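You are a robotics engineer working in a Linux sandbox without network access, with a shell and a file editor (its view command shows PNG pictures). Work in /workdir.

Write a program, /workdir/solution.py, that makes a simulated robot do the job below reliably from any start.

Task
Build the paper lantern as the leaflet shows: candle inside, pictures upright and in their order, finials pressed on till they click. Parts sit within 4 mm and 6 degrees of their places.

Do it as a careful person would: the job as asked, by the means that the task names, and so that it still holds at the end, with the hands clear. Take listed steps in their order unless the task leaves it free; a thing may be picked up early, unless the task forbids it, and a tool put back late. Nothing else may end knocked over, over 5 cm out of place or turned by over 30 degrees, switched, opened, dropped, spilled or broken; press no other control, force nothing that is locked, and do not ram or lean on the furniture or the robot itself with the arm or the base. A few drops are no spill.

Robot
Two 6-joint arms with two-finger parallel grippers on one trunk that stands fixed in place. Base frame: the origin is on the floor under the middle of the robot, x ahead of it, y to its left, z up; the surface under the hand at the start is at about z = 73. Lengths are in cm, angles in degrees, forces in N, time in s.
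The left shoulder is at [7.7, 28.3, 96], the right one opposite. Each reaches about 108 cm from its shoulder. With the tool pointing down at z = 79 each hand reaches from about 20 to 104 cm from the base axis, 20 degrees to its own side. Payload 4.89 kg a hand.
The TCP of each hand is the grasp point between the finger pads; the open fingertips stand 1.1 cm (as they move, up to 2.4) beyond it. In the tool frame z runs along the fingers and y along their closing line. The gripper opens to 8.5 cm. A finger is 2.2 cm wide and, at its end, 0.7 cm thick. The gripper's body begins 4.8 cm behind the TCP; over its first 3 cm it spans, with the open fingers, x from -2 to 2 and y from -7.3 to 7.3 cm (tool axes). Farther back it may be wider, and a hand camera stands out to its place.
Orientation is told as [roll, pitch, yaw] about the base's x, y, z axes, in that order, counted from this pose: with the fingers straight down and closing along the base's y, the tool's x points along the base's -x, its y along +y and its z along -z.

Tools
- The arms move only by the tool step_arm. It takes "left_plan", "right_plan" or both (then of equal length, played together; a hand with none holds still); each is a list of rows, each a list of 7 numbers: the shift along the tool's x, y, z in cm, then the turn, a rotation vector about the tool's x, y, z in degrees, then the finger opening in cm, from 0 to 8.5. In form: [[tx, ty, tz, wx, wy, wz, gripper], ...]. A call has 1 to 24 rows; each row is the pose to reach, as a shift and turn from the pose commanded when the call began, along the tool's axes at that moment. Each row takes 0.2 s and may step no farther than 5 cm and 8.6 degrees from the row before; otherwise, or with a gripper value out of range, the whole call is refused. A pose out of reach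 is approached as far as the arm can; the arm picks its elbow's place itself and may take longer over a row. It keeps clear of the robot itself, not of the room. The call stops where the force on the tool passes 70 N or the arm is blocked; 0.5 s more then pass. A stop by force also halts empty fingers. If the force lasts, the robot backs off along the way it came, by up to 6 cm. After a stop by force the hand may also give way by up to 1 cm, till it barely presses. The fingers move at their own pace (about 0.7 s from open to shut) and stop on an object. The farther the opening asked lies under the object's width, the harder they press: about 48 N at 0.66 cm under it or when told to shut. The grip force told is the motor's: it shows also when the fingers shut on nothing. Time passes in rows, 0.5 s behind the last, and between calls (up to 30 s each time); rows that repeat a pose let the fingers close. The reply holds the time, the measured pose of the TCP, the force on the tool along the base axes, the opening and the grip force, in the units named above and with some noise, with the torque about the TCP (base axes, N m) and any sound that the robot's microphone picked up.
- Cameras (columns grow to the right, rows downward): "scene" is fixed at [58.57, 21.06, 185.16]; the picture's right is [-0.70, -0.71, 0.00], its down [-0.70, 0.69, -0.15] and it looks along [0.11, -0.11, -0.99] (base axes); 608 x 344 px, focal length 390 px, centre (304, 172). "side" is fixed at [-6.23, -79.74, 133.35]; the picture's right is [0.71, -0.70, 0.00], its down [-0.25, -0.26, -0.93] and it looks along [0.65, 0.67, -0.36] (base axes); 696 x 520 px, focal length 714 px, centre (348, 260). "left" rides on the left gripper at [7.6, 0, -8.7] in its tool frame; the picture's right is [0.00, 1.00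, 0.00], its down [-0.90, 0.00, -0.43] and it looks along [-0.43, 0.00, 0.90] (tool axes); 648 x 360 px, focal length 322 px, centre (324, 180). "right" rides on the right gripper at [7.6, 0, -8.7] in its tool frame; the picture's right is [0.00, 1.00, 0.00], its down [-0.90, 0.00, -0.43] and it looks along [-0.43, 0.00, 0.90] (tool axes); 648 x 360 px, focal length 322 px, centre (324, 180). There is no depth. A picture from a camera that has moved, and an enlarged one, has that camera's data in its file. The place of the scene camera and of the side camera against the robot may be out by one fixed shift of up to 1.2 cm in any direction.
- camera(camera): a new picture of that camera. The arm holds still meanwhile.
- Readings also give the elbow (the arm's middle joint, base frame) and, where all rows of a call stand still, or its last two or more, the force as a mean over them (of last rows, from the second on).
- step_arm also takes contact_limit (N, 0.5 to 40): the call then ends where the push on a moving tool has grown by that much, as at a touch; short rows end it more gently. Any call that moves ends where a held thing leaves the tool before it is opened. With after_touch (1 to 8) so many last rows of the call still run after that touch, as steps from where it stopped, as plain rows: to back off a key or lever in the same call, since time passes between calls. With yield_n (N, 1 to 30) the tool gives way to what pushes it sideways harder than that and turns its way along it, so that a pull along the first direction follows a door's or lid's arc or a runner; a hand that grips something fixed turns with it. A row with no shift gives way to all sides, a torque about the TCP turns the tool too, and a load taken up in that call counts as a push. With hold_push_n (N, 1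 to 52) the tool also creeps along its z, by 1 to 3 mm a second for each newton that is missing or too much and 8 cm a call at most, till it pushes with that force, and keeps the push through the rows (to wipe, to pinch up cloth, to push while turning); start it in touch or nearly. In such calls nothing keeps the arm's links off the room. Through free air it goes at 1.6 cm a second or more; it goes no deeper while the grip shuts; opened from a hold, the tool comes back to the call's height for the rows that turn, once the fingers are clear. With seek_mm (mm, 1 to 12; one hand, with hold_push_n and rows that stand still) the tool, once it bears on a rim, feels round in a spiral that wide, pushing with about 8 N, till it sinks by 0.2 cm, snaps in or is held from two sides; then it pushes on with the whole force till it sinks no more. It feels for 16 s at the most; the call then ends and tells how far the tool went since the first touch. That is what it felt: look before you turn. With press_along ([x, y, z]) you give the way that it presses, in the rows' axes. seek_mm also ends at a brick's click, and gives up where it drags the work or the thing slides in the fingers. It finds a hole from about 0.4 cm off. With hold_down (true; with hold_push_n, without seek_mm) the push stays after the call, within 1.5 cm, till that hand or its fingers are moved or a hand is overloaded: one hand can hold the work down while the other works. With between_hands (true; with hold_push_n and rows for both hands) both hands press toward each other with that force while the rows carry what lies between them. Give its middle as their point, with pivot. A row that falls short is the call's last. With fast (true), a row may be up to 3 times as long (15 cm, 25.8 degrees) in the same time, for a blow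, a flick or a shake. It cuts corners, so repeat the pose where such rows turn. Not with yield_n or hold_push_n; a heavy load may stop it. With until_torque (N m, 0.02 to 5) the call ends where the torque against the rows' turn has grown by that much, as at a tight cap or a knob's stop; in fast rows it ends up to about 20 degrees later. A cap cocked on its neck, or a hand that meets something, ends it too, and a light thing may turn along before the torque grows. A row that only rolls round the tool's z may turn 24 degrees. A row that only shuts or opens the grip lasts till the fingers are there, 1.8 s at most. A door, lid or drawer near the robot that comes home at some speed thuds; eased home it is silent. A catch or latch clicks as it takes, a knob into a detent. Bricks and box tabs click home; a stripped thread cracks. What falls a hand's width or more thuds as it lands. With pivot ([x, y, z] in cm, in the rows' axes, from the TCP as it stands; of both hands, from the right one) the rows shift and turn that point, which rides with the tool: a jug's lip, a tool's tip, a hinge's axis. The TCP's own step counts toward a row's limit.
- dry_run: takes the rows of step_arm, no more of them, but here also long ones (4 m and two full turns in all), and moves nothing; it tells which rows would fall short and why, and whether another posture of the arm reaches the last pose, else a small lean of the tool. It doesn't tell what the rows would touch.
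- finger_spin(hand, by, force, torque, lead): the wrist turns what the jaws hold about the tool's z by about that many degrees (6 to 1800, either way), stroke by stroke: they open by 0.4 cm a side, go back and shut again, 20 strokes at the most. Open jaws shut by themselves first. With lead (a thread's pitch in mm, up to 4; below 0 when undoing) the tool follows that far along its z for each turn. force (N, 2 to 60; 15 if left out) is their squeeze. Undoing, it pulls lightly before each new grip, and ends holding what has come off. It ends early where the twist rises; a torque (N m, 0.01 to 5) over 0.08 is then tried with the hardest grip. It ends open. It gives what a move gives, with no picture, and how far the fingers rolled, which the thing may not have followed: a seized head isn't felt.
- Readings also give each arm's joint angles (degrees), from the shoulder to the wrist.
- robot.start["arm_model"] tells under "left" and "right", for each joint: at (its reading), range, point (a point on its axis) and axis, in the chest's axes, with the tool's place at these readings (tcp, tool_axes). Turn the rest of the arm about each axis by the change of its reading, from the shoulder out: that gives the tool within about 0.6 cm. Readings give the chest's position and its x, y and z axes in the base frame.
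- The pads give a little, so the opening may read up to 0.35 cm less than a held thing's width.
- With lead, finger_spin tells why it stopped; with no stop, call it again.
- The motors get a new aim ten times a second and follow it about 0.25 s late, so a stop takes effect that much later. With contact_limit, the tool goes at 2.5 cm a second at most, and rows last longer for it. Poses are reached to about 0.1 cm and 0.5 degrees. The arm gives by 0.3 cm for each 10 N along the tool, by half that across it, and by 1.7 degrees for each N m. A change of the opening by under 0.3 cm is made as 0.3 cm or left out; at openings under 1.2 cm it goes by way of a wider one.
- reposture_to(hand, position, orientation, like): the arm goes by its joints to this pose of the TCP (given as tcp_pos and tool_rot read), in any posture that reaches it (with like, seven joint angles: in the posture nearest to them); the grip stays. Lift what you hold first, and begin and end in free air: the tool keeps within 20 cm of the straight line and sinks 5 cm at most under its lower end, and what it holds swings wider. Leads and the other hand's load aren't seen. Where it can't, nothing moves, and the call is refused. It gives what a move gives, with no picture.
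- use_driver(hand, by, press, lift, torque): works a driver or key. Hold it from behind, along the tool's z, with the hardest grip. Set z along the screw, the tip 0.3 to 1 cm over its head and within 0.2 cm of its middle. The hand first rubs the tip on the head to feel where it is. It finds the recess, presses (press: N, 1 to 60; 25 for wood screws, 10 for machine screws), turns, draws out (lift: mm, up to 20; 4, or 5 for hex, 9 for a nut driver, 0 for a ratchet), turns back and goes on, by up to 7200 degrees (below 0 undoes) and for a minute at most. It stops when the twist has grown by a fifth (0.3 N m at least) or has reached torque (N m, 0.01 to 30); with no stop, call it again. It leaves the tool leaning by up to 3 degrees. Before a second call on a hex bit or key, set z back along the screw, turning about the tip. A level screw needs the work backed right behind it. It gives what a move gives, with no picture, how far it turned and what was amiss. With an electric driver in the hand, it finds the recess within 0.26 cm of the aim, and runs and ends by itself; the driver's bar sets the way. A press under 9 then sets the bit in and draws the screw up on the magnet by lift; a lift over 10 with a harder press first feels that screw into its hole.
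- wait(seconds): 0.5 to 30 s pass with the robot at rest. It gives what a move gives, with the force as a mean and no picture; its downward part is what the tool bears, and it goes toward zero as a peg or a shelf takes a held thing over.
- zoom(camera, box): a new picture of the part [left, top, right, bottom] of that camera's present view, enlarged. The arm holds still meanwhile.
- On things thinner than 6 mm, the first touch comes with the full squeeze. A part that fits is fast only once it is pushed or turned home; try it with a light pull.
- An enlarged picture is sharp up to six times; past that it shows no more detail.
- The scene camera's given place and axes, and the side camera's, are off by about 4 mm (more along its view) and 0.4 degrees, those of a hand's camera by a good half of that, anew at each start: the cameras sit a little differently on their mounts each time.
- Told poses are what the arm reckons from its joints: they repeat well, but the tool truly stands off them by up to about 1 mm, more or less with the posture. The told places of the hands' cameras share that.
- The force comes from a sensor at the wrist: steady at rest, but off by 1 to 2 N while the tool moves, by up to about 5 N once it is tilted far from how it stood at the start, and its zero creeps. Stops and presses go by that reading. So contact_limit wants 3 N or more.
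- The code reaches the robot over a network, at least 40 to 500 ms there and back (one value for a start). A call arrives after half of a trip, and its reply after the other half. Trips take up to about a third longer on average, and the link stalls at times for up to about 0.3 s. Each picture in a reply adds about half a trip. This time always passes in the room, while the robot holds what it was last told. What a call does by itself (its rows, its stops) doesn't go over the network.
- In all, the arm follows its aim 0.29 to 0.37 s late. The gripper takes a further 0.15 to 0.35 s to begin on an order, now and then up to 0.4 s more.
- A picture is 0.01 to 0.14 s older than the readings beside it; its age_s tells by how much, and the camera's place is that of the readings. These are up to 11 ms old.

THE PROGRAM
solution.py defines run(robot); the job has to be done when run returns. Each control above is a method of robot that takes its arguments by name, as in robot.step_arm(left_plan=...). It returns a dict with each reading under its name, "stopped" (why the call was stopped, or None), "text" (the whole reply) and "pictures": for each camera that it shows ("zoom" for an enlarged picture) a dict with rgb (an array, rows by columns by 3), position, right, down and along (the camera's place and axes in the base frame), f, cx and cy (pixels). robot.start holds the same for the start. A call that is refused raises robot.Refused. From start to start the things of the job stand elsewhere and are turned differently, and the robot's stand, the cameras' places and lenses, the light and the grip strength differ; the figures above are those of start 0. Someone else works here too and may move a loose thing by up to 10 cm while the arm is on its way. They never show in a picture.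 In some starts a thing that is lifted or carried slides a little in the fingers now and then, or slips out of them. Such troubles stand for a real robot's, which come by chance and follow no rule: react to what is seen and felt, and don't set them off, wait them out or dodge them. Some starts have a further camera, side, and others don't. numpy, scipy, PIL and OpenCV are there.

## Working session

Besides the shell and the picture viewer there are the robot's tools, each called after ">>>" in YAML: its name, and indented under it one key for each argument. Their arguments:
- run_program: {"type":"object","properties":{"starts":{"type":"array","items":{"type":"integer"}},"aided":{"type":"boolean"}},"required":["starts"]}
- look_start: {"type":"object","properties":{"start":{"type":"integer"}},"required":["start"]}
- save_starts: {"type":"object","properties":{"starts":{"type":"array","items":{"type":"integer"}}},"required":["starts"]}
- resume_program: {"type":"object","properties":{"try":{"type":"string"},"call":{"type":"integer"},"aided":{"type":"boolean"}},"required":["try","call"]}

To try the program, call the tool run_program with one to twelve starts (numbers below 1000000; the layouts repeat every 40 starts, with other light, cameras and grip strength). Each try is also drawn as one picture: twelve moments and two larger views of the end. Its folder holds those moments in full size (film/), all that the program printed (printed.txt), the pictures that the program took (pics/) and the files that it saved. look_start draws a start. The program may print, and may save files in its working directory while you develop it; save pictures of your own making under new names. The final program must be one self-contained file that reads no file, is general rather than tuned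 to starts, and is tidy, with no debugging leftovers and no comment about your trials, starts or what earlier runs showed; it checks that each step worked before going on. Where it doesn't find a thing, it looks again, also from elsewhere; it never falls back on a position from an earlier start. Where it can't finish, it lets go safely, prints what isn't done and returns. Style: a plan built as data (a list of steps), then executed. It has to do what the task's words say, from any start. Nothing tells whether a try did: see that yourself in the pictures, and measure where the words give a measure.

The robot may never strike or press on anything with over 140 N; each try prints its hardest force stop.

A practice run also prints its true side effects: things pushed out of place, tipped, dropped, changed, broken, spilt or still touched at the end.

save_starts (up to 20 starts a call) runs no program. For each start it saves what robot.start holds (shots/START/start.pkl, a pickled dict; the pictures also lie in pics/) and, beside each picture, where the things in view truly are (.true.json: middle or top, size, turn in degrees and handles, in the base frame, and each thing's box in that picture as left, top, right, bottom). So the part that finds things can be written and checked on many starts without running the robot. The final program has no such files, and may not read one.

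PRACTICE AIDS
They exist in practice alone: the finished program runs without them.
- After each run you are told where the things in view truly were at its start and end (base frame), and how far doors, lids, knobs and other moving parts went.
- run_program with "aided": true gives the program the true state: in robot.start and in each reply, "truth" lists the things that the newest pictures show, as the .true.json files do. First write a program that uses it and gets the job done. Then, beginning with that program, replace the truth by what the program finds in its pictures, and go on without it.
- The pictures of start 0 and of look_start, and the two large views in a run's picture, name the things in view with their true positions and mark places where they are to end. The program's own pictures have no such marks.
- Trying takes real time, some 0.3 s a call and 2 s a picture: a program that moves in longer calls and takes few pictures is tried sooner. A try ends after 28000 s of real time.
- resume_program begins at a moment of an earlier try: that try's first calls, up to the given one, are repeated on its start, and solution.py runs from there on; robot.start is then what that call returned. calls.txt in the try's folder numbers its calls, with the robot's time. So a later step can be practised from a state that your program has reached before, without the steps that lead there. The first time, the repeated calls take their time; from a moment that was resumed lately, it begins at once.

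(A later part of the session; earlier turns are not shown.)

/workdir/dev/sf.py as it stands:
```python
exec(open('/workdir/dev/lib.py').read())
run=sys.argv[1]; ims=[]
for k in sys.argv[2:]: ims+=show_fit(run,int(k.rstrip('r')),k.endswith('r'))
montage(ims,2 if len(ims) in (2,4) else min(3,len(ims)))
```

>>> run_program:
  starts: [0,23,6,31,17,4]

```text
start 0: the program ran to its end; ended at 483 s after 305 calls; force stops 18, the hardest at 86 N; side effects: hl post1 is still touched; picture: runs/014_start0/film.png
truly, at the start (base frame, cm): lantern plinth middle [81.5, 12.3, 74.8], turned -71.0 degrees; lantern post middle [92.0, 49.5, 84.0], turned -90.0 degrees; lantern post middle [92.0, 43.5, 84.0], turned -90.0 degrees; lantern post middle [92.0, 37.5, 84.0], turned -90.0 degrees; lantern post middle [92.0, 31.5, 84.0], turned -90.0 degrees; plum panel middle [72.3, -15.5, 80.1], turned -90.0 degrees; lattice strip middle [80.3, -28.3, 75.1], turned -90.0 degrees; orchid panel middle [80.3, -15.5, 80.1], turned -90.0 degrees; lattice strip middle [76.3, -28.3, 75.1], turned -90.0 degrees; chrysanthemum panel middle [68.3, -15.6, 80.1], turned -90.0 degrees; lattice strip middle [72.3, -28.3, 75.1], turned -90.0 degrees; bamboo panel middle [76.3, -15.5, 80.1], turned -90.0 degrees; lattice strip middle [68.3, -28.4, 75.1], turned -90.0 degrees; candle holder middle [81.1, 47.2, 74.5], turned 87.0 degrees; battery candle middle [73.4, 56.2, 77.0], turned 99.0 degrees; top frame middle [90.1, -26.8, 74.9], turned -90.0 degrees
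truly, at the end (base frame, cm): lantern plinth middle [77.2, -0.4, 74.8], turned -90.0 degrees; lantern post middle [92.0, 49.5, 84.0], turned -90.0 degrees; lantern post middle [68.3, 0.5, 83.5], turned -94.0 degrees; lantern post middle [82.7, 5.2, 84.7], turned -90.0 degrees; lantern post middle [82.7, -5.8, 84.7], turned -90.0 degrees; plum panel middle [72.3, -15.5, 80.1], turned -90.0 degrees; lattice strip middle [80.3, -28.3, 75.1], turned -90.0 degrees; orchid panel middle [80.3, -15.5, 80.1], turned -90.0 degrees; lattice strip middle [76.3, -28.3, 75.1], turned -90.0 degrees; chrysanthemum panel middle [68.3, -15.6, 80.1], turned -90.0 degrees; lattice strip middle [72.3, -28.3, 75.1], turned -90.0 degrees; bamboo panel middle [76.3, -15.5, 80.1], turned -90.0 degrees; lattice strip middle [68.3, -28.4, 75.1], turned -90.0 degrees; candle holder middle [77.2, -0.2, 77.1], turned 56.0 degrees; battery candle middle [77.2, -0.1, 80.5], turned 69.0 degrees; top frame middle [90.1, -26.8, 74.9], turned -90.0 degrees
FAILED 6 post 3 Trouble('the post does not go in')

start 23: the program ran to its end; ended at 900 s after 545 calls; force stops 0; side effects: none; picture: runs/014_start23/film.png
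truly, at the start (base frame, cm): lantern plinth middle [76.7, -2.7, 74.8], turned 5.0 degrees; lantern post middle [92.0, 39.5, 84.0], turned -90.0 degrees; lantern post middle [92.0, 33.5, 84.0], turned -90.0 degrees; lantern post middle [92.0, 27.5, 84.0], turned -90.0 degrees; lantern post middle [92.0, 21.5, 84.0], turned -90.0 degrees; plum panel middle [71.1, -25.9, 80.1], turned -86.0 degrees; lattice strip middle [79.8, -38.1, 75.1], turned -86.0 degrees; orchid panel middle [79.1, -25.4, 80.1], turned -86.0 degrees; lattice strip middle [75.8, -38.4, 75.1], turned -86.0 degrees; chrysanthemum panel middle [67.1, -26.1, 80.1], turned -86.0 degrees; lattice strip middle [71.8, -38.6, 75.1], turned -86.0 degrees; bamboo panel middle [75.1, -25.6, 80.1], turned -86.0 degrees; lattice strip middle [67.8, -38.9, 75.1], turned -86.0 degrees; candle holder middle [86.0, 20.4, 74.5], turned -66.0 degrees; battery candle middle [76.2, 41.7, 77.4], turned -67.0 degrees; top frame middle [89.4, -36.1, 74.9], turned -86.0 degrees
truly, at the end (base frame, cm): lantern plinth middle [70.4, -6.4, 74.8], turned -23.0 degrees; lantern post middle [67.4, 0.8, 84.7], turned -113.0 degrees; lantern post middle [63.1, -9.3, 84.7], turned -113.0 degrees; lantern post middle [77.6, -3.5, 84.7], turned -113.0 degrees; lantern post middle [73.3, -13.6, 84.7], turned -113.0 degrees; plum panel middle [65.3, -4.2, 82.7], turned -113.0 degrees; lattice strip middle [65.3, -4.2, 91.1], turned -113.0 degrees; orchid panel middle [68.2, -11.5, 82.7], turned -23.0 degrees; lattice strip middle [68.2, -11.5, 91.1], turned -23.0 degrees; chrysanthemum panel middle [75.4, -8.5, 82.7], turned -113.0 degrees; lattice strip middle [75.4, -8.5, 91.1], turned -113.0 degrees; bamboo panel middle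 [72.5, -1.4, 82.7], turned -23.0 degrees; lattice strip middle [72.5, -1.4, 91.1], turned -23.0 degrees; candle holder middle [70.4, -6.4, 77.1], turned -91.0 degrees; battery candle middle [70.5, -6.4, 80.5], turned -121.0 degrees; top frame middle [70.3, -6.4, 93.5], turned -113.0 degrees
FAILED 18 finial 2 Lost('the finial was not gripped')

start 6: the program ran to its end; ended at 827 s after 505 calls; force stops 0; side effects: hl lattice0 is still touched; picture: runs/014_start6/film.png
truly, at the start (base frame, cm): lantern plinth middle [85.8, 18.5, 74.8], turned -58.0 degrees; lantern post middle [92.0, 59.5, 84.0], turned -90.0 degrees; lantern post middle [92.0, 53.5, 84.0], turned -90.0 degrees; lantern post middle [92.0, 47.5, 84.0], turned -90.0 degrees; lantern post middle [92.0, 41.5, 84.0], turned -90.0 degrees; plum panel middle [73.6, -4.5, 80.1], turned -98.0 degrees; lattice strip middle [79.8, -18.2, 75.1], turned -98.0 degrees; orchid panel middle [81.6, -5.6, 80.1], turned -98.0 degrees; lattice strip middle [75.8, -17.7, 75.1], turned -98.0 degrees; chrysanthemum panel middle [69.7, -4.0, 80.1], turned -98.0 degrees; lattice strip middle [71.8, -17.2, 75.1], turned -98.0 degrees; bamboo panel middle [77.6, -5.0, 80.1], turned -98.0 degrees; lattice strip middle [67.9, -16.7, 75.1], turned -98.0 degrees; candle holder middle [66.4, 68.0, 74.1], turned 16.0 degrees; battery candle middle [86.0, 49.7, 77.4], turned 12.0 degrees; top frame middle [89.7, -18.1, 74.9], turned -98.0 degrees
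truly, at the end (base frame, cm): lantern plinth middle [73.0, 16.4, 74.8], turned -94.0 degrees; lantern post middle [67.8, 22.2, 84.7], turned -94.0 degrees; lantern post middle [67.2, 11.2, 84.7], turned -94.0 degrees; lantern post middle [78.8, 21.5, 84.7], turned -94.0 degrees; lantern post middle [78.1, 10.5, 84.7], turned -94.0 degrees; plum panel middle [67.5, 16.6, 82.7], turned -93.0 degrees; lattice strip middle [67.8, 16.6, 97.3], turned -96.0 degrees; orchid panel middle [72.7, 10.8, 82.7], turned 176.0 degrees; lattice strip middle [72.7, 10.8, 91.1], turned 177.0 degrees; chrysanthemum panel middle [78.4, 15.9, 82.7], turned -94.0 degrees; lattice strip middle [78.4, 15.9, 91.1], turned -93.0 degrees; bamboo panel middle [73.3, 21.8, 82.7], turned -4.0 degrees; lattice strip middle [73.4, 21.8, 91.1], turned -4.0 degrees; candle holder middle [72.9, 16.4, 77.1], turned -46.0 degrees; battery candle middle [72.9, 16.3, 80.5], turned -24.0 degrees; top frame middle [89.8, -18.2, 74.9], turned -98.0 degrees
FAILED 15 lattice strip 4 Trouble('the strip does not go in')

start 31: the program ran to its end; ended at 424 s after 263 calls; force stops 0; side effects: hl post1 is still touched; picture: runs/014_start31/film.png
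truly, at the start (base frame, cm): lantern plinth middle [82.9, 14.1, 74.8], turned -61.0 degrees; lantern post middle [97.0, 54.5, 84.0], turned -90.0 degrees; lantern post middle [97.0, 48.5, 84.0], turned -90.0 degrees; lantern post middle [97.0, 42.5, 84.0], turned -90.0 degrees; lantern post middle [97.0, 36.5, 84.0], turned -90.0 degrees; plum panel middle [76.8, -10.7, 80.1], turned -93.0 degrees; lattice strip middle [84.1, -23.9, 75.1], turned -93.0 degrees; orchid panel middle [84.8, -11.1, 80.1], turned -93.0 degrees; lattice strip middle [80.1, -23.7, 75.1], turned -93.0 degrees; chrysanthemum panel middle [72.8, -10.5, 80.1], turned -93.0 degrees; lattice strip middle [76.1, -23.5, 75.1], turned -93.0 degrees; bamboo panel middle [80.8, -10.9, 80.1], turned -93.0 degrees; lattice strip middle [72.1, -23.3, 75.1], turned -93.0 degrees; candle holder middle [86.7, 62.8, 74.1], turned -12.0 degrees; battery candle middle [89.8, 43.1, 77.4], turned -135.0 degrees; top frame middle [93.9, -22.9, 74.9], turned -93.0 degrees
truly, at the end (base frame, cm): lantern plinth middle [82.0, 9.3, 74.8], turned -101.0 degrees; lantern post middle [97.0, 54.5, 84.0], turned -90.0 degrees; lantern post middle [75.7, 4.9, 86.9], turned -100.0 degrees; lantern post middle [88.4, 13.6, 84.7], turned -102.0 degrees; lantern post middle [86.4, 2.8, 84.7], turned -101.0 degrees; plum panel middle [76.8, -10.7, 80.1], turned -93.0 degrees; lattice strip middle [84.1, -23.9, 75.1], turned -93.0 degrees; orchid panel middle [84.8, -11.1, 80.1], turned -93.0 degrees; lattice strip middle [80.1, -23.7, 75.1], turned -93.0 degrees; chrysanthemum panel middle [72.8, -10.5, 80.1], turned -93.0 degrees; lattice strip middle [76.1, -23.5, 75.1], turned -93.0 degrees; bamboo panel middle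 [80.8, -10.9, 80.1], turned -93.0 degrees; lattice strip middle [72.1, -23.3, 75.1], turned -93.0 degrees; candle holder middle [82.0, 9.2, 77.1], turned -83.0 degrees; battery candle middle [82.1, 9.3, 80.5], turned -162.0 degrees; top frame middle [93.9, -22.9, 74.9], turned -93.0 degrees
FAILED 6 post 3 Trouble('the post does not go in')

start 17: the program ran to its end; ended at 127 s after 53 calls; force stops 0; side effects: none; picture: runs/014_start17/film.png
truly, at the start (base frame, cm): lantern plinth middle [90.4, 11.4, 74.8], turned -109.0 degrees; lantern post middle [90.2, 48.7, 84.0], turned -85.0 degrees; lantern post middle [90.7, 42.7, 84.0], turned -85.0 degrees; lantern post middle [91.2, 36.7, 84.0], turned -85.0 degrees; lantern post middle [91.7, 30.7, 84.0], turned -85.0 degrees; plum panel middle [70.3, -14.8, 80.1], turned -87.0 degrees; lattice strip middle [78.9, -27.2, 75.1], turned -87.0 degrees; orchid panel middle [78.3, -14.4, 80.1], turned -87.0 degrees; lattice strip middle [74.9, -27.4, 75.1], turned -87.0 degrees; chrysanthemum panel middle [66.3, -15.1, 80.1], turned -87.0 degrees; lattice strip middle [70.9, -27.6, 75.1], turned -87.0 degrees; bamboo panel middle [74.3, -14.6, 80.1], turned -87.0 degrees; lattice strip middle [66.9, -27.9, 75.1], turned -87.0 degrees; candle holder middle [83.3, 46.3, 74.5], turned 178.0 degrees; battery candle middle [66.5, 48.8, 77.4], turned 15.0 degrees; top frame middle [88.6, -25.2, 74.9], turned -87.0 degrees
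truly, at the end (base frame, cm): lantern plinth middle [84.9, 12.1, 74.8], turned -104.0 degrees; lantern post middle [90.2, 48.7, 84.0], turned -85.0 degrees; lantern post middle [90.7, 42.7, 84.0], turned -85.0 degrees; lantern post middle [91.2, 36.7, 84.0], turned -85.0 degrees; lantern post middle [91.7, 30.7, 84.0], turned -85.0 degrees; plum panel middle [70.3, -14.8, 80.1], turned -87.0 degrees; lattice strip middle [78.9, -27.2, 75.1], turned -87.0 degrees; orchid panel middle [78.3, -14.4, 80.1], turned -87.0 degrees; lattice strip middle [74.9, -27.4, 75.1], turned -87.0 degrees; chrysanthemum panel middle [66.3, -15.1, 80.1], turned -87.0 degrees; lattice strip middle [70.9, -27.6, 75.1], turned -87.0 degrees; bamboo panel middle [74.3, -14.6, 80.1], turned -87.0 degrees; lattice strip middle [66.9, -27.9, 75.1], turned -87.0 degrees; candle holder middle [83.3, 46.3, 74.5], turned 178.0 degrees; battery candle middle [66.5, 48.8, 77.4], turned 15.0 degrees; top frame middle [88.6, -25.2, 74.9], turned -87.0 degrees
FAILED 1 set the plinth Lost('the plinth was not found after it was slid')

start 4: the program ran to its end; ended at 373 s after 222 calls; force stops 0; side effects: hl bamboo is still touched; picture: runs/014_start4/film.png
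truly, at the start (base frame, cm): lantern plinth middle [82.1, 11.6, 74.8], turned 140.0 degrees; lantern post middle [96.6, 55.2, 84.0], turned -91.0 degrees; lantern post middle [96.5, 49.2, 84.0], turned -91.0 degrees; lantern post middle [96.3, 43.2, 84.0], turned -91.0 degrees; lantern post middle [96.2, 37.2, 84.0], turned -91.0 degrees; plum panel middle [77.0, -11.4, 80.1], turned -91.0 degrees; lattice strip middle [84.8, -24.3, 75.1], turned -91.0 degrees; orchid panel middle [85.0, -11.5, 80.1], turned -91.0 degrees; lattice strip middle [80.8, -24.3, 75.1], turned -91.0 degrees; chrysanthemum panel middle [73.0, -11.4, 80.1], turned -91.0 degrees; lattice strip middle [76.8, -24.2, 75.1], turned -91.0 degrees; bamboo panel middle [81.0, -11.5, 80.1], turned -91.0 degrees; lattice strip middle [72.8, -24.2, 75.1], turned -91.0 degrees; candle holder middle [81.9, 40.2, 74.5], turned 0.0 degrees; battery candle middle [89.0, 35.3, 77.4], turned -54.0 degrees; top frame middle [94.6, -23.0, 74.9], turned -91.0 degrees
truly, at the end (base frame, cm): lantern plinth middle [76.9, 8.7, 74.8], turned 170.0 degrees; lantern post middle [72.5, 15.1, 84.7], turned -100.0 degrees; lantern post middle [70.5, 4.3, 84.7], turned -100.0 degrees; lantern post middle [83.3, 13.2, 84.7], turned -100.0 degrees; lantern post middle [81.4, 2.3, 84.7], turned -100.0 degrees; plum panel middle [77.0, -11.4, 80.1], turned -91.0 degrees; lattice strip middle [84.8, -24.3, 75.1], turned -91.0 degrees; orchid panel middle [85.0, -11.5, 80.1], turned -91.0 degrees; lattice strip middle [80.8, -24.3, 75.1], turned -91.0 degrees; chrysanthemum panel middle [73.0, -11.4, 80.1], turned -91.0 degrees; lattice strip middle [76.8, -24.2, 75.1], turned -91.0 degrees; bamboo panel middle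 [81.1, -11.5, 85.1], turned -91.0 degrees; lattice strip middle [72.8, -24.2, 75.1], turned -91.0 degrees; candle holder middle [77.0, 8.7, 77.1], turned -28.0 degrees; battery candle middle [77.1, 8.7, 80.5], turned -66.0 degrees; top frame middle [94.6, -23.0, 74.9], turned -91.0 degrees
FAILED 8 bamboo panel Trouble('the left hand has no clear way')
```

```bash
cd /workdir; awk '/^== 6/,0' runs/014_start0/log.txt | cut -c1-260 | head -48
```

```text
== 6 post 3 call 154 t=315 real=459
   move post (np.float64(0.27), 'left', array([ -0.49,   0.  ,  11.99,   0.  , -45.  ,   0.  ]), 0) 0.1s
   #155 r n=17 g=8.5  -> [50.09, -48.05, 113.0] [0.3, 0.2, 0.0] o=8.52 F=[0.6, -0.3, 0.2]  
   #156 l n=13 g=6.1  -> [86.96, 43.72, 89.99] [0.1, -44.9, -0.5] o=6.09 F=[-1.8, -1.2, 0.5]  
   fit59 [56] post 0.90 [ 0.08 -0.1   0.01 -0.19  0.25  0.28]
   #158 l n=3 g=3.6  -> [87.13, 43.55, 90.12] [0.1, -44.9, -0.6] o=3.55 F=[-1.6, -1.0, 0.1]  
   #159 l n=3 g=3.6  -> [89.92, 43.58, 87.27] [0.1, -44.9, -0.6] o=3.55 F=[-2.0, -0.8, 0.4]  
   #160 l n=8 g=3.6 {'contact_limit': 7} -> [91.66, 43.54, 85.44] [0.1, -44.9, -0.6] o=3.55 F=[-1.9, -1.3, 0.8]  
   #161 l n=2 g=0.0  -> [91.66, 43.55, 85.44] [-0.4, -44.6, -0.2] o=1.8 F=[-2.2, -0.9, 0.3]  
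   #162 l n=9 g=0.0 {'contact_limit': 20} -> [91.71, 43.56, 89.95] [-0.4, -44.6, -0.2] o=1.8 F=[-1.9, -0.6, -0.9]  
   #163 l n=17 g=0.0  -> [65.73, 0.92, 89.85] [0.2, -44.8, -9.4] o=1.84 F=[-4.1, 0.1, 0.8]  
   #164 r n=13 g=8.5  -> [61.05, -18.46, 91.66] [0.2, -52.6, 74.9] o=8.52 F=[-5.1, 1.5, 4.3]  
   fit60 [57] plinth+ 0.21 [ 0.57 -0.52 -0.    0.    0.   -1.51]
   fit61 [58, 59, 60] post 0.49 [ 0.06 -0.02 -0.68  0.3  -5.27  0.46] | plinth 0.17 [-0.16 -0.05 -0.01  0.   -0.   -0.  ]
   #169 l n=5 g=0.0  -> [66.41, 0.79, 88.09] [-0.3, -39.7, -8.6] o=1.84 F=[-2.3, -0.9, 0.3]  
   fit62 [61, 62] post 0.66 [-0.22  0.02 -0.23  0.63  0.25  0.44] | plinth 0.28 [ 0.07  0.03  0.   -0.    0.   -0.01]
   #172 l n=2 g=0.0  -> [66.38, 0.78, 87.81] [0.1, -39.9, -8.0] o=1.84 F=[-1.7, -0.6, 0.4]  
   fit63 [63, 64] post 0.71 [-0.15  0.02 -0.24  0.97 -0.1   0.43] | plinth 0.28 [ 0.06 -0.02 -0.    0.   -0.   -0.  ]
   #175 l n=2 g=0.0  -> [66.4, 0.76, 87.48] [0.5, -40.1, -7.3] o=1.84 F=[-1.5, -1.6, -0.6]  
   fit64 [65, 66] post 0.69 [-0.09  0.01 -0.21  0.62 -0.19  0.47] | plinth 0.26 [ 0.07 -0.01  0.   -0.    0.   -0.  ]
   #178 l n=1 g=0.0 {'contact_limit': 4} -> [66.42, 0.7, 87.43] [0.8, -39.9, -7.0] o=1.84 F=[-2.0, -1.2, 0.5] stopped in row 1 (left hand): the force on the tool changed  
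   lower post left 2.43 ((0, 0, 0),)
   #179 l n=2 g=0.0  -> [66.41, 0.72, 87.43] [0.8, -40.0, -7.5] o=1.84 F=[-2.2, -1.2, 2.7]  
   fit65 [67, 68, 69] post 0.56 [ 0.26  0.   -0.37  0.37 -3.15  0.36] | plinth 0.26 [ 0.07 -0.2   0.   -0.    0.    0.09]
   #183 l n=3 g=0.0  -> [67.0, 0.7, 87.41] [0.9, -36.7, -6.3] o=1.84 F=[-1.8, -1.5, 3.6]  
   fit66 [70, 71] post 0.69 [-0.15 -0.01  0.08  0.22  0.97  0.21] | plinth 0.27 [-0.03 -0.19 -0.    0.   -0.    0.02]
   #186 l n=2 g=0.0  -> [66.76, 0.71, 87.4] [0.7, -37.6, -6.2] o=1.84 F=[-1.4, -1.4, 5.2]  
   fit67 [72, 73] post 0.70 [-0.25 -0.01 -0.07  0.14  1.53  0.33] | plinth 0.31 [-0.08 -0.2  -0.    0.   -0.   -0.01]
   #189 l n=2 g=0.0  -> [66.39, 0.62, 87.45] [1.6, -38.9, -6.2] o=1.84 F=[-2.0, 1.6, 10.3]  
   fit68 [74, 75] post 0.71 [-0.22 -0.02 -0.09  0.25  0.96  0.32] | plinth 0.31 [-0.04 -0.04 -0.01  0.01 -0.   -0.05]
   #192 l n=3 g=0.0  -> [66.19, 0.56, 87.42] [1.5, -39.9, -5.4] o=1.84 F=[-4.5, 4.6, 25.0]  
   fit69 [76, 77] post 0.75 [-0.08  0.   -0.1   0.03 -0.05  0.2 ] | plinth 0.30 [ 0.02 -0.06 -0.01  0.01 -0.   -0.02]
   #195 l n=3 g=0.0  -> [66.25, 0.46, 87.44] [1.3, -39.9, -5.7] o=1.84 F=[-7.1, 6.5, 42.5]  
   #196 l n=3 g=0.0 {'contact_limit': 4} -> [66.28, 0.41, 87.43] [0.5, -40.1, -5.1] o=1.84 F=[-2.5, 0.1, 3.7] stopped in row 3 (left hand): the force on the tool changed  
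   lower post left 3.18 ((0, 0, 0),)
   #197 l n=3 g=0.0  -> [66.3, 0.4, 87.43] [0.3, -40.1, -4.9] o=1.84 F=[-4.7, 2.8, 19.2]  
   fit70 [78, 79, 80] post 0.59 [ 0.18 -0.04 -0.32 -0.38 -2.66  0.55] | plinth 0.24 [ 0.16 -0.17  0.   -0.    0.    0.15]
   #201 l n=4 g=0.0  -> [66.76, 0.43, 87.42] [-0.3, -38.5, -4.2] o=1.84 F=[-2.6, 3.0, 38.3]  
   fit71 [81, 82] post 0.69 [-0.25 -0.02 -0.11 -0.1   1.07 -0.1 ] | plinth 0.26 [-0.15  0.25 -0.   -0.   -0.   -0.14]
   #204 l n=4 g=0.0  -> [66.54, 0.42, 87.4] [-0.5, -39.2, -4.0] o=1.84 F=[-2.7, 1.7, 62.2]  
   fit72 [83, 84] post 0.70 [-0.29 -0.    0.    0.07  1.95  0.1 ] | plinth 0.28 [ 0.28  0.27  0.   -0.    0.    0.11]
   #207 l n=4 g=0.0  -> [66.41, 0.4, 86.87] [-0.5, -38.9, -4.4] o=1.92 F=[-2.5, 0.0, 6.1] stopped in row 3 (left hand): the force on the tool passed i stops so far: 1, the hardest at 86 N
   fit73 [85, 86] post 0.71 [-0.18 -0.01 -0.05 -0.1  -0.34  0.44] | plinth 0.28 [ 0.28  0.28 -0.   -0.    0.    0.07]
   #210 l n=4 g=0.0  -> [66.18, 0.48, 86.86] [-0.7, -39.9, -4.2] o=1.92 F=[-3.1, -0.9, 26.9]  stops so far: 1, the hardest at 86 N
   fit74 [87, 88] post 0.72 [-0.13 -0.01 -0.1   0.14 -0.05  0.19] | plinth 0.29 [ 0.25  0.3   0.   -0.    0.   -0.03]
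   #213 l n=4 g=0.0  -> [66.05, 0.45, 86.85] [-0.7, -40.4, -3.0] o=1.92 F=[-4.8, 0.4, 50.3]  stops so far: 1, the hardest at 86 N
   #214 l n=4 g=0.0 {'contact_limit': 4} -> [66.09, 0.36, 86.84] [-0.2, -40.0, -3.2] o=1.92 F=[-1.9, 1.1, 6.2] stopped in row 2 (left hand): the force on the tool changed  stops so far: 1, the hardest at 86 N
   lower post left 3.48 ((0, 0.07, 0),)
```

View /workdir/runs/014_start0/film.png

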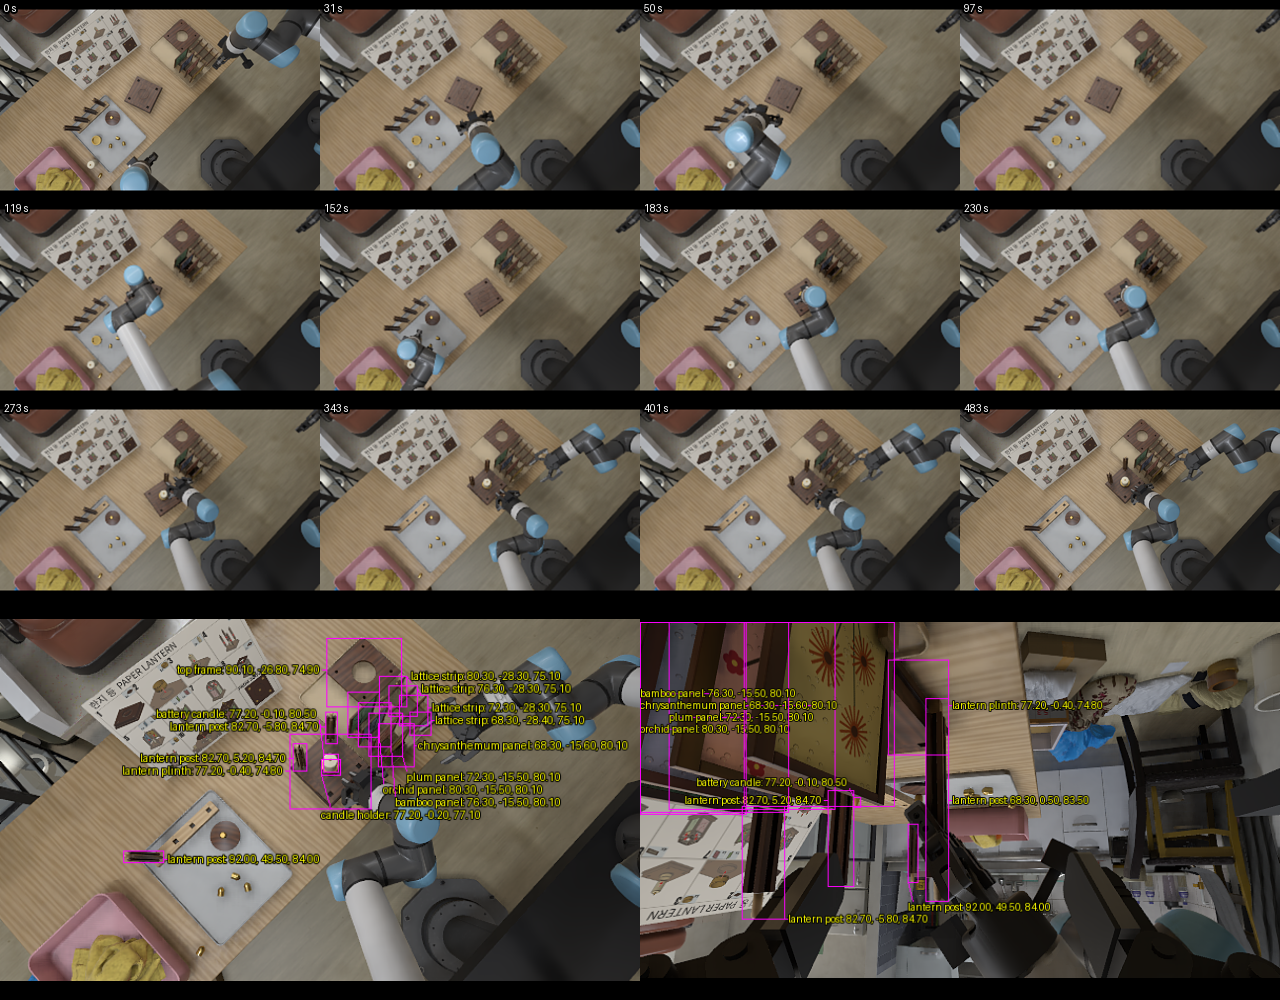

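```bash
cd /workdir; awk '/^== 5/,/^== 6/' runs/014_start0/log.txt | cut -c1-220 | tail -22; echo; awk '/^== 1 /,0' runs/014_start17/log.txt | cut -c1-220 | head -20; echo;  awk '/^== 6 /,0' runs/014_start31/log.txt | cut -c1-220 | head -34
```

```text
   fit54 [48] post 0.94 [ 0.15 -0.1   0.01 -0.21  0.18  1.34]
   #133 l n=3 g=3.6  -> [87.16, 37.52, 90.12] [-0.3, -45.0, 0.6] o=3.55 F=[-2.0, -0.9, 0.3]  
   #134 l n=3 g=3.6  -> [89.93, 37.55, 87.22] [-0.3, -44.9, 0.6] o=3.55 F=[-2.8, -1.8, 0.4]  
   #135 l n=8 g=3.6 {'contact_limit': 7} -> [91.64, 37.59, 85.46] [-0.3, -45.0, 0.6] o=3.55 F=[-2.2, -1.2, 0.9]  
   #136 l n=2 g=0.0  -> [91.64, 37.57, 85.47] [-0.4, -45.0, 1.2] o=1.8 F=[-2.3, -1.7, 1.2]  
   #137 l n=9 g=0.0 {'contact_limit': 20} -> [91.66, 37.58, 89.96] [-0.3, -45.0, 1.1] o=1.8 F=[-1.6, -1.0, -0.4]  
   #138 l n=9 g=0.0  -> [78.3, 10.06, 89.89] [0.0, -45.3, -8.6] o=1.8 F=[-2.0, -0.7, -0.1]  
   #139 r n=17 g=8.5  -> [83.99, -9.25, 91.57] [0.4, -52.8, 104.9] o=8.52 F=[-4.2, 0.5, 3.8]  
   fit55 [49] plinth+ 0.92 [ 0.06  0.04 -0.    0.    0.   -0.18]
   fit56 [50, 51, 52] post 0.91 [ 0.07  0.06 -0.23  0.13 -0.38 -0.34] | plinth 0.97 [ 0.01 -0.    0.    0.    0.01 -0.06]
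   #144 l n=4 g=0.0  -> [78.62, 9.93, 88.48] [0.4, -44.9, -9.3] o=1.8 F=[-1.6, -0.9, 0.3]  
   fit57 [53, 54] post 1.00 [-0.    0.02 -0.01 -0.1   0.06 -0.2 ] | plinth 0.97 [ 0.    0.    0.01  0.01  0.01 -0.06]
   #147 l n=1 g=0.0 {'contact_limit': 4} -> [78.61, 9.93, 88.38] [0.4, -44.9, -9.3] o=1.8 F=[-1.3, -1.0, 0.6]  
   hover 1 calls [-0.01  0.01  0.07 -0.09  0.1   0.25]
   #149 l n=13 g=0.0 {'contact_limit': 5} -> [78.61, 9.94, 87.27] [0.4, -44.9, -9.3] o=1.8 F=[-2.0, -1.2, 0.9]  
   #150 l n=2 g=0.0 {'contact_limit': 8} -> [78.61, 9.94, 86.56] [0.4, -44.9, -9.3] o=1.8 F=[-1.8, -0.9, 0.7]  
   #151 l n=9 g=0.0 {'contact_limit': 6} -> [78.59, 9.94, 86.19] [0.4, -44.9, -9.3] o=1.8 F=[-1.4, -1.3, 1.0] stopped in row 9 (left hand): the force on the tool changed  
   lower post left 0.03 ((0, 0, 0),)
   #152 l n=2 g=3.6  -> [78.59, 9.94, 86.19] [0.4, -44.9, -9.3] o=3.55 F=[-1.7, -1.0, 0.8]  
   #153 l n=5 g=3.6  -> [74.03, 10.59, 90.75] [0.4, -44.9, -9.3] o=3.55 F=[-2.1, -1.0, 0.0]  
   fit58 [55] post 0.91 [-0.06  0.15 -0.01 -0.27 -0.03  0.16]
== 6 post 3 call 154 t=315 real=459

== 1 set the plinth call 41 t=102 real=148
   move plinth (np.float64(1.6), 'left', array([  0.  ,   0.  ,   4.99,   0.  ,   0.  , -15.  ]), 0) 0.0s
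   #42 r n=11 g=8.5  -> [49.95, -47.99, 112.94] [0.0, -0.3, 0.1] o=8.52 F=[0.5, 1.2, 0.0]  
   #43 l n=18 g=8.5  -> [90.39, 11.36, 84.45] [0.1, 0.2, -33.8] o=8.52 F=[-0.4, -1.1, 0.9]  
   fit37 [21] plinth 0.99 [ 0.   -0.01  0.    0.    0.    0.02]
   #45 l n=3 g=8.2  -> [90.4, 11.35, 84.46] [0.1, 0.1, -33.8] o=8.25 F=[-0.1, -0.6, 1.2]  
   #46 l n=3 g=8.2  -> [90.38, 11.35, 80.46] [0.1, 0.1, -33.8] o=8.25 F=[-0.6, -1.0, 0.9]  
   #47 l n=8 g=8.2 {'contact_limit': 7} -> [90.41, 11.36, 77.94] [0.1, 0.1, -33.8] o=8.25 F=[0.1, -0.3, 0.9]  
   #48 l n=2 g=0.0  -> [90.42, 11.36, 78.36] [0.1, -0.2, -34.1] o=0.0 F=[1.7, -2.1, 6.9]  
   #49 l n=21 g=0.0  -> [88.93, 10.96, 78.37] [0.0, -0.2, -33.3] o=0.0 F=[0.7, -1.6, 2.1] stopped in row 3 (left hand): the held thing left the tool;  
   #50 l n=2 g=8.2  -> [88.94, 10.97, 78.34] [0.0, -0.2, -33.3] o=8.25 F=[0.2, -1.1, 1.3]  
   #51 l n=5 g=8.2  -> [88.92, 10.97, 84.85] [0.0, -0.2, -33.3] o=8.25 F=[-0.6, -1.0, -0.1]  
   #52 l n=4 g=8.5  -> [86.79, 13.09, 93.26] [0.0, -9.8, -44.9] o=8.52 F=[-0.8, -0.7, 1.1]  
   fit38 [22] plinth 0.28 [-0.02  0.16 -0.    0.    0.    3.89]
Traceback (most recent call last):
  File "solution.py", line 1760, in run
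    try: step(bench, *args)
         ~~~~^^^^^^^^^^^^^^
  File "solution.py", line 1591, in set_plinth
    raise Lost("the plinth was not found after it was slid")

== 6 post 3 call 154 t=301 real=449
   move post (np.float64(0.25), 'left', array([ -0.49,   0.  ,  11.99,   0.  , -45.  ,   0.  ]), 0) 0.0s
   #155 r n=16 g=8.5  -> [50.01, -48.0, 113.04] [-0.1, -0.2, -0.1] o=8.53 F=[0.4, 0.2, -0.1]  
   #156 l n=13 g=6.1  -> [92.03, 48.7, 90.04] [-0.2, -44.8, 0.3] o=6.08 F=[1.9, 0.0, 0.2]  
   fit59 [56] post 0.96 [ 0.02 -0.08  0.01  0.04  0.04  0.95]
   #158 l n=3 g=3.6  -> [92.07, 48.39, 90.03] [0.1, -45.1, 0.8] o=3.56 F=[1.7, 0.7, 0.4]  
   #159 l n=3 g=3.6  -> [94.92, 48.46, 87.22] [0.1, -45.1, 0.8] o=3.56 F=[1.3, 0.6, 0.5]  
   #160 l n=8 g=3.6 {'contact_limit': 7} -> [96.59, 48.53, 85.42] [0.1, -45.1, 0.8] o=3.56 F=[1.7, 0.7, 0.6]  
   #161 l n=2 g=0.0  -> [96.59, 48.52, 85.42] [0.1, -45.1, 0.9] o=1.8 F=[1.7, 0.1, 0.9]  
   #162 l n=9 g=0.0 {'contact_limit': 20} -> [96.6, 48.51, 89.94] [0.1, -45.1, 0.8] o=1.8 F=[1.5, 0.6, -0.5]  
   #163 l n=18 g=0.0  -> [74.93, 5.03, 89.68] [-0.3, -45.2, -10.9] o=1.8 F=[1.5, 0.7, 0.3]  
   #164 r n=13 g=8.5  -> [65.59, -12.43, 91.58] [-0.2, -52.4, 60.1] o=8.53 F=[1.7, -1.8, -0.1]  
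   fit60 [57] plinth+ 0.80 [0.08 0.03 0.   0.   0.   0.04]
   fit61 [58, 59, 60] post 0.83 [ 0.01  0.01 -0.27  0.35 -0.18  0.12] | plinth 0.90 [-0.01  0.06 -0.01  0.02 -0.01  0.11]
   #169 l n=5 g=0.0  -> [75.26, 5.05, 88.31] [0.2, -44.8, -10.7] o=1.8 F=[1.3, 0.3, 0.6]  
   fit62 [61, 62] post 0.99 [ 0.01 -0.    0.03  0.2  -0.01  0.12] | plinth 0.85 [-0.01  0.02 -0.01  0.02 -0.01  0.01]
   #172 l n=1 g=0.0 {'contact_limit': 4} -> [75.22, 5.09, 88.16] [0.2, -44.8, -10.7] o=1.8 F=[1.1, 0.8, 0.4]  
   hover 5 calls [ 0.02 -0.04 -0.05  0.25 -0.08 -0.19]
   #178 l n=12 g=0.0 {'contact_limit': 5} -> [75.2, 4.95, 87.71] [0.2, -44.9, -10.8] o=1.8 F=[1.2, 0.2, 0.1] stopped in row 11 (left hand): the force on the tool changed 
   lower post left 1.69 ((0, 0, 0),)
   #179 l n=3 g=0.0  -> [75.28, 4.98, 88.34] [1.2, -44.9, -11.5] o=1.8 F=[1.1, 0.6, -0.3]  
   fit63 [63, 64, 65] post 0.85 [0.01 0.02 0.04 0.13 0.16 0.09] | plinth 0.90 [ 0.02  0.04 -0.01  0.02 -0.01 -0.01]
   #183 l n=2 g=0.0  -> [75.21, 5.05, 88.31] [0.8, -45.3, -10.7] o=1.8 F=[1.3, 0.3, -0.2]  
   fit64 [66, 67] post 0.99 [-0.   -0.02 -0.01 -0.06 -0.01  0.04] | plinth 0.87 [ 0.   -0.   -0.    0.01 -0.01  0.01]
   #186 l n=1 g=0.0 {'contact_limit': 4} -> [75.23, 5.03, 88.19] [0.8, -45.3, -10.7] o=1.8 F=[1.3, 0.2, 0.1]  
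   hover 1 calls [ 0.04 -0.01  0.02  0.26 -0.12  0.07]
   #188 l n=13 g=0.0 {'contact_limit': 5} -> [75.18, 5.03, 87.92] [0.8, -45.3, -10.7] o=1.8 F=[1.7, 0.4, 1.2] stopped in row 9 (left hand): the force on the tool changed  
   lower post left 1.90 ((0, 0, 0),)
   #189 l n=2 g=0.0  -> [75.24, 5.09, 88.26] [0.8, -45.3, -10.7] o=1.8 F=[1.1, 0.6, -0.1]  
   fit65 [68, 69, 70] post 0.86 [-0.02  0.   -0.    0.    0.04  0.01] | plinth 0.90 [-0.01 -0.01 -0.01 -0.   -0.01 -0.02]
   #193 l n=2 g=0.0  -> [75.24, 5.09, 88.26] [0.8, -45.3, -10.7] o=1.8 F=[1.1, 0.2, -0.1]  
   fit66 [71, 72] post 0.99 [-0.   -0.   -0.   -0.04  0.01 -0.04] | plinth 0.85 [-0.   -0.01  0.   -0.   -0.01 -0.01]
   #196 l n=1 g=0.0 {'contact_limit': 4} -> [75.18, 5.18, 88.14] [0.8, -45.3, -10.7] o=1.8 F=[1.0, 0.0, 0.2]  
   hover 8 calls [-0.04 -0.01 -0.05  0.27 -0.06  0.15]
```

```bash
cd /workdir; grep -h -E "lower|hover|^==" runs/014_start23/log.txt | cut -c1-100 | tr '\n' ';' | sed 's/;==/\n==/g' | sed 's/  */ /g'; awk '/^== 16 /,0' runs/014_start23/log.txt | cut -c1-300 | grep -v '^ *File' | head -90
```

```text
== 0 find the parts call 0 t=0 real=0
== 1 set the plinth call 48 t=101 real=168
== 2 holder into the ring call 59 t=119 real=191; hover 1 calls [ 0.04 0.05 -0. -0.08 0.09 -0.01]; lower holder left 0.06 ((0, 0, 0),)
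== 3 candle into the holder call 82 t=154 real=241; hover 1 calls [-0.01 -0. -0.02 0.13 -0.17 -0. ]; lower candle left 0.06 ((0, 0, 0),)
== 4 post 1 call 107 t=192 real=294; hover 1 calls [ 0.04 -0.03 -0.09 -0.11 -0.23 -0.18]; lower post left 0.04 ((0, 0, 0),)
== 5 post 2 call 132 t=229 real=353; hover 5 calls [ 0.05 -0. -0.03 0.31 0.11 0.01]; lower post left 0.05 ((0, 0, 0),)
== 6 post 3 call 161 t=271 real=417; hover 1 calls [ 0.01 -0.01 -0.1 -0.12 -0.23 -0.09]; lower post left 1.78 ((0, 0, 0),); hover 1 calls [-0. -0.03 0.01 -0.03 -0.12 0.11]; lower post left 1.88 ((0, 0, 0),); hover 2 calls [ 0.03 0. 0.01 0.48 -0.08 -0.02]; lower post left 0.07 ((0, 0.07, 0),)
== 7 post 4 call 207 t=327 real=513; hover 1 calls [ 0.03 -0. -0.03 0.16 -0.09 0.17]; lower post left 0.03 ((0, 0, 0),)
== 8 bamboo panel call 232 t=366 real=572; hover 11 calls [-0.01 0. -0.01 0.52 0.01 -0.15]; lower bamboo panel left 0.03 ((0, 0, 0),)
== 9 chrysanthemum panel call 269 t=430 real=678; hover 2 calls [ 0.03 0.02 -0.01 0.36 0.23 0.09]; lower chrysanthemum panel left -0.01 ((0, 0, 0),)
== 10 orchid panel call 296 t=480 real=770; hover 11 calls [-0.02 0.05 -0.04 -0.02 0.01 -0.19]; lower orchid panel left 0.02 ((0, 0, 0),)
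== 11 plum panel call 333 t=543 real=871; hover 11 calls [-0.03 0.1 0.03 -0.3 0.34 -0.14]; lower plum panel left 0.05 ((0, 0, 0),)
== 12 lattice strip 1 call 369 t=602 real=969; hover 2 calls [ 0.01 0. -0.01 0.61 0.18 -0.07]; lower strip left 0.02 ((0, 0, 0),)
== 13 lattice strip 2 call 395 t=647 real=1039; hover 2 calls [ 0.05 0.02 -0.03 0.31 0.53 -0.04]; lower strip left 0.03 ((0, 0, 0),)
== 14 lattice strip 3 call 420 t=689 real=1101; hover 8 calls [ 0.06 -0. -0.04 0.07 -0.3 0.12]; lower strip left -0.03 ((0, 0, 0),)
== 15 lattice strip 4 call 452 t=741 real=1176; hover 3 calls [ 0.01 0.01 0.01 -0.04 0.46 0.1 ]; lower strip left 0.11 ((0, 0, 0),)
== 16 top frame call 478 t=784 real=1245; hover 10 calls [-0. 0.01 0.02 0.02 -0.13 -0.21]; lower frame left -0.02 ((0, 0, 0),)
== 17 finial 1 call 511 t=835 real=1323; hover 1 calls [ 0.02 0.04 -0.07 0.2 -0.15 -0.08]; lower finial left 0.16 ((0, 0, 0),)
== 18 finial 2 call 535 t=879 real=1416;== 16 top frame call 478 t=784 real=1245
   move frame (np.float64(0.27), 'right', array([0.  , 5.42, 2.29, 0.  , 0.  , 0.  ]), 0) 0.0s
   #479 l n=13 g=8.5  -> [49.98, 48.01, 113.26] [0.3, 0.2, 0.0] o=8.5 F=[0.9, -1.4, -0.8]  
   #480 r n=15 g=8.5  -> [88.95, -30.92, 83.13] [0.1, -0.1, 3.7] o=8.5 F=[0.2, -0.6, -0.3]  
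   fit113 [144] frame 0.95 [0.14 0.36 0.04 0.   0.   1.27]
   #482 r n=3 g=6.0  -> [88.99, -30.57, 83.12] [0.1, -0.2, 4.7] o=6.04 F=[0.8, -1.7, 0.3]  
   #483 r n=3 g=6.0  -> [89.01, -30.55, 79.17] [0.1, -0.1, 4.7] o=6.04 F=[1.2, -1.6, 0.6]  
   #484 r n=8 g=6.0 {'contact_limit': 7} -> [89.02, -30.54, 76.63] [0.1, -0.2, 4.7] o=6.04 F=[0.9, -0.4, 0.7]  
   #485 r n=2 g=0.0  -> [89.03, -30.55, 76.66] [0.1, -0.1, 4.7] o=4.02 F=[1.0, -1.6, -0.1]  
   #486 r n=8 g=0.0 {'contact_limit': 20} -> [88.99, -30.52, 80.65] [0.2, 0.0, 4.7] o=4.02 F=[0.6, -1.1, -2.2]  
   #487 r n=16 g=0.0  -> [74.42, -0.49, 99.15] [-0.2, -0.1, -15.9] o=4.02 F=[0.2, -1.4, -2.2]  
   #488 l n=17 g=8.5  -> [78.5, 15.22, 105.95] [-0.4, -60.2, -104.8] o=8.5 F=[2.7, -1.6, -1.0]  
   fit114 [145] plinth+ 0.85 [-0.05  0.    0.01  0.    0.   -0.08]
   fit115 [146, 147] frame 0.90 [ 0.01 -0.03 -0.03  0.1   0.06  0.02] | post 0.85 [ 0.   -0.    0.   -0.03 -0.04 -0.02] | post 0.97 [-0.    0.   -0.   -0.    0.09  0.04] | post 0.98 [ 0.    0.   -0.01 -0.24  0.06 -0.04] | post 0.88 [-0.   -0.   -0.    0.19 -0.15  0.03]
   #492 r n=4 g=0.0  -> [74.34, -0.5, 97.91] [-0.1, -0.1, -16.4] o=4.02 F=[0.4, -1.2, -1.0]  
   fit116 [148, 149] frame 0.91 [-0.01 -0.01  0.03 -0.01  0.    0.05] | post 0.95 [-0.    0.   -0.   -0.03 -0.06 -0.09] | post 0.90 [-0.   -0.   -0.    0.02  0.04 -0.02] | post 1.00 [ 0.    0.   -0.   -0.02  0.09 -0.12] | post 0.97 [-0.   -0.   -0.    0.19 -0.03  0.04]
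   #495 r n=1 g=0.0 {'contact_limit': 4} -> [74.34, -0.48, 97.74] [-0.1, -0.1, -16.4] o=4.02 F=[0.6, -1.4, -0.9]  
   hover 10 calls [-0.    0.01  0.02  0.02 -0.13 -0.21]
   #506 r n=13 g=0.0 {'contact_limit': 5} -> [74.28, -0.65, 96.79] [0.1, -0.3, -16.4] o=4.02 F=[1.0, -1.7, -0.9]  
   #507 r n=3 g=0.0 {'contact_limit': 8} -> [74.4, -0.48, 95.69] [0.2, -0.3, -15.9] o=4.02 F=[0.6, -0.8, -0.8]  
   #508 r n=9 g=0.0 {'contact_limit': 6} -> [74.39, -0.48, 95.23] [0.1, -0.2, -16.0] o=4.02 F=[0.5, -0.9, 4.7]  
   lower frame left -0.02 ((0, 0, 0),)
   #509 r n=2 g=6.0  -> [74.39, -0.48, 95.24] [0.1, -0.2, -15.9] o=6.01 F=[0.8, -1.0, 0.6]  
   #510 r n=5 g=6.0  -> [74.31, -0.53, 101.46] [0.1, -0.2, -15.9] o=6.01 F=[1.5, -1.3, -1.1]  
   fit117 [150] frame 0.88 [-0.01 -0.07 -0.02  0.01 -0.05 -0.23]
== 17 finial 1 call 511 t=835 real=1323
   move finial (np.float64(1.79), 'left', array([ -1.86,   0.  ,   2.09,   0.  , -72.  ,   0.  ]), 15) 0.0s
   #512 r n=15 g=6.0  -> [50.04, -47.94, 113.07] [-0.1, 0.2, -0.1] o=6.01 F=[0.8, -0.5, -0.4]  
   #513 l n=20 g=6.5  -> [83.54, 31.83, 82.34] [0.0, 18.1, 17.5] o=6.51 F=[1.0, -2.4, -0.8]  
   fit118 [151] finial 0.89 [ 0.    0.3  -0.01  0.    0.   -0.17]
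   #515 l n=3 g=4.0  -> [83.58, 32.17, 82.36] [0.0, 18.0, 17.5] o=4.06 F=[0.9, -1.8, -1.1]  
   #516 l n=3 g=4.0  -> [82.37, 31.75, 78.62] [0.0, 18.0, 17.5] o=4.06 F=[1.3, -1.1, -1.4]  
   #517 l n=8 g=4.0 {'contact_limit': 7} -> [81.64, 31.55, 76.19] [0.0, 18.1, 17.5] o=4.06 F=[0.6, -1.1, -0.9]  
   #518 l n=2 g=0.0  -> [81.64, 31.55, 76.19] [0.0, 18.1, 17.5] o=1.87 F=[0.8, -1.3, -1.0]  
   #519 l n=8 g=0.0 {'contact_limit': 20} -> [81.66, 31.54, 80.16] [0.0, 18.0, 17.5] o=1.87 F=[0.5, -1.1, -1.7]  
   #520 l n=21 g=0.0  -> [74.63, -13.08, 98.95] [-0.1, -71.8, 15.0] o=1.87 F=[4.7, -2.2, 2.1]  
   #521 r n=17 g=8.5  -> [79.75, -24.71, 107.61] [0.1, -52.5, 105.1] o=8.5 F=[1.7, -1.8, -1.5]  
   fit119 [152] plinth+ 0.90 [-0.05 -0.06 -0.01  0.    0.   -0.02]
   fit120 [153, 154] finial 0.98 [ 0.09  0.01 -0.02  0.24 -2.01 -0.65] | post 0.97 [-0.    0.   -0.   -0.2   0.12 -0.04]
   #525 l n=4 g=0.0  -> [74.68, -13.05, 97.83] [1.2, -69.7, 13.8] o=1.87 F=[4.3, -2.2, 1.6]  
   fit121 [155, 156] finial 0.99 [ 0.02  0.01 -0.03  0.1  -0.82 -0.15] | post 0.99 [-0.    0.    0.   -0.14 -0.03 -0.03]
   #528 l n=1 g=0.0 {'contact_limit': 4} -> [74.78, -13.02, 97.65] [2.6, -69.2, 12.5] o=1.87 F=[4.1, -2.3, 1.8]  
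   hover 1 calls [ 0.02  0.04 -0.07  0.2  -0.15 -0.08]
   #530 l n=11 g=0.0 {'contact_limit': 5} -> [74.79, -13.01, 96.83] [2.6, -69.2, 12.5] o=1.87 F=[4.9, -2.8, 1.2]  
   #531 l n=11 g=0.0 {'contact_limit': 6} -> [74.74, -13.04, 96.33] [1.8, -69.5, 13.3] o=1.87 F=[5.0, -2.7, 2.2] stopped in row 11 (left hand): the force on the tool changed 
   lower finial left 0.16 ((0, 0, 0),)
   #532 l n=8 g=0.0 {'hold_push_n': 45, 'press_along': [0.9366721892483976, -0.011000279680123362, 0.3500345750573407]} -> [74.59, -12.99, 95.79] [-1.0, -71.3, 16.3] o=1.87 F=[6.5, -5.2, 44.4]  heard: snap
   #533 l n=2 g=4.0  -> [74.64, -12.99, 95.81] [-0.6, -71.3, 15.9] o=4.02 F=[4.2, -2.5, 1.8]  
   #534 l n=5 g=4.0  -> [68.92, -14.59, 95.8] [2.2, -69.3, 12.8] o=4.02 F=[5.0, -2.7, 1.5]  
   fit122 [157] finial 0.33 [ 0.08  0.02  0.05  0.01 -0.03 -0.  ]
== 18 finial 2 call 535 t=879 real=1416
   move finial (np.float64(1.32), 'left', array([ -1.87,   0.  ,   2.45,   0.  , -60.  ,   0.  ]), 315) 0.2s
   #536 r n=17 g=8.5  -> [50.04, -48.05, 113.06] [-0.2, 0.1, 0.1] o=8.5 F=[1.0, -0.8, -0.5]  
   #537 l n=21 g=6.5  -> [76.17, 32.9, 81.89] [-3.8, 24.3, 79.2] o=6.47 F=[1.8, -2.0, -0.5]  
   #538 l n=3 g=6.5  -> [75.02, 34.43, 81.82] [0.0, 30.2, 87.3] o=6.47 F=[2.6, -1.6, -0.7]  
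   fit123 [158] finial 0.93 [-0.16  0.09 -0.01  0.    0.    1.51]
   #540 l n=3 g=4.0  -> [74.74, 34.54, 81.73] [0.0, 30.2, 88.4] o=4.02 F=[1.7, -1.4, 0.1]  
   #541 l n=3 g=4.0  -> [74.71, 32.55, 78.29] [0.0, 30.1, 88.4] o=4.02 F=[2.1, -1.5, -0.2]  
   #542 l n=8 g=4.0 {'contact_limit': 7} -> [74.67, 31.28, 76.13] [0.0, 30.1, 88.4] o=4.02 F=[2.2, -0.7, -1.0]  
   #543 l n=2 g=0.0  -> [74.67, 31.28, 76.13] [0.0, 30.2, 88.4] o=0.0 F=[2.2, -0.9, -0.9]  
   #544 l n=2 g=4.0  -> [74.68, 31.28, 76.13] [0.0, 30.2, 88.4] o=4.02 F=[2.0, -0.7, -0.7]  
   #545 l n=5 g=4.0  -> [74.73, 34.52, 81.74] [0.0, 30.2, 88.5] o=4.02 F=[2.0, -1.8, -1.3]  
Traceback (most recent call last):
<run_path>.Lost: the finial was not gripped
```

```bash
cd /workdir; python dev/sf.py 014_start0 58 60 61
```

```text
(no output)
```

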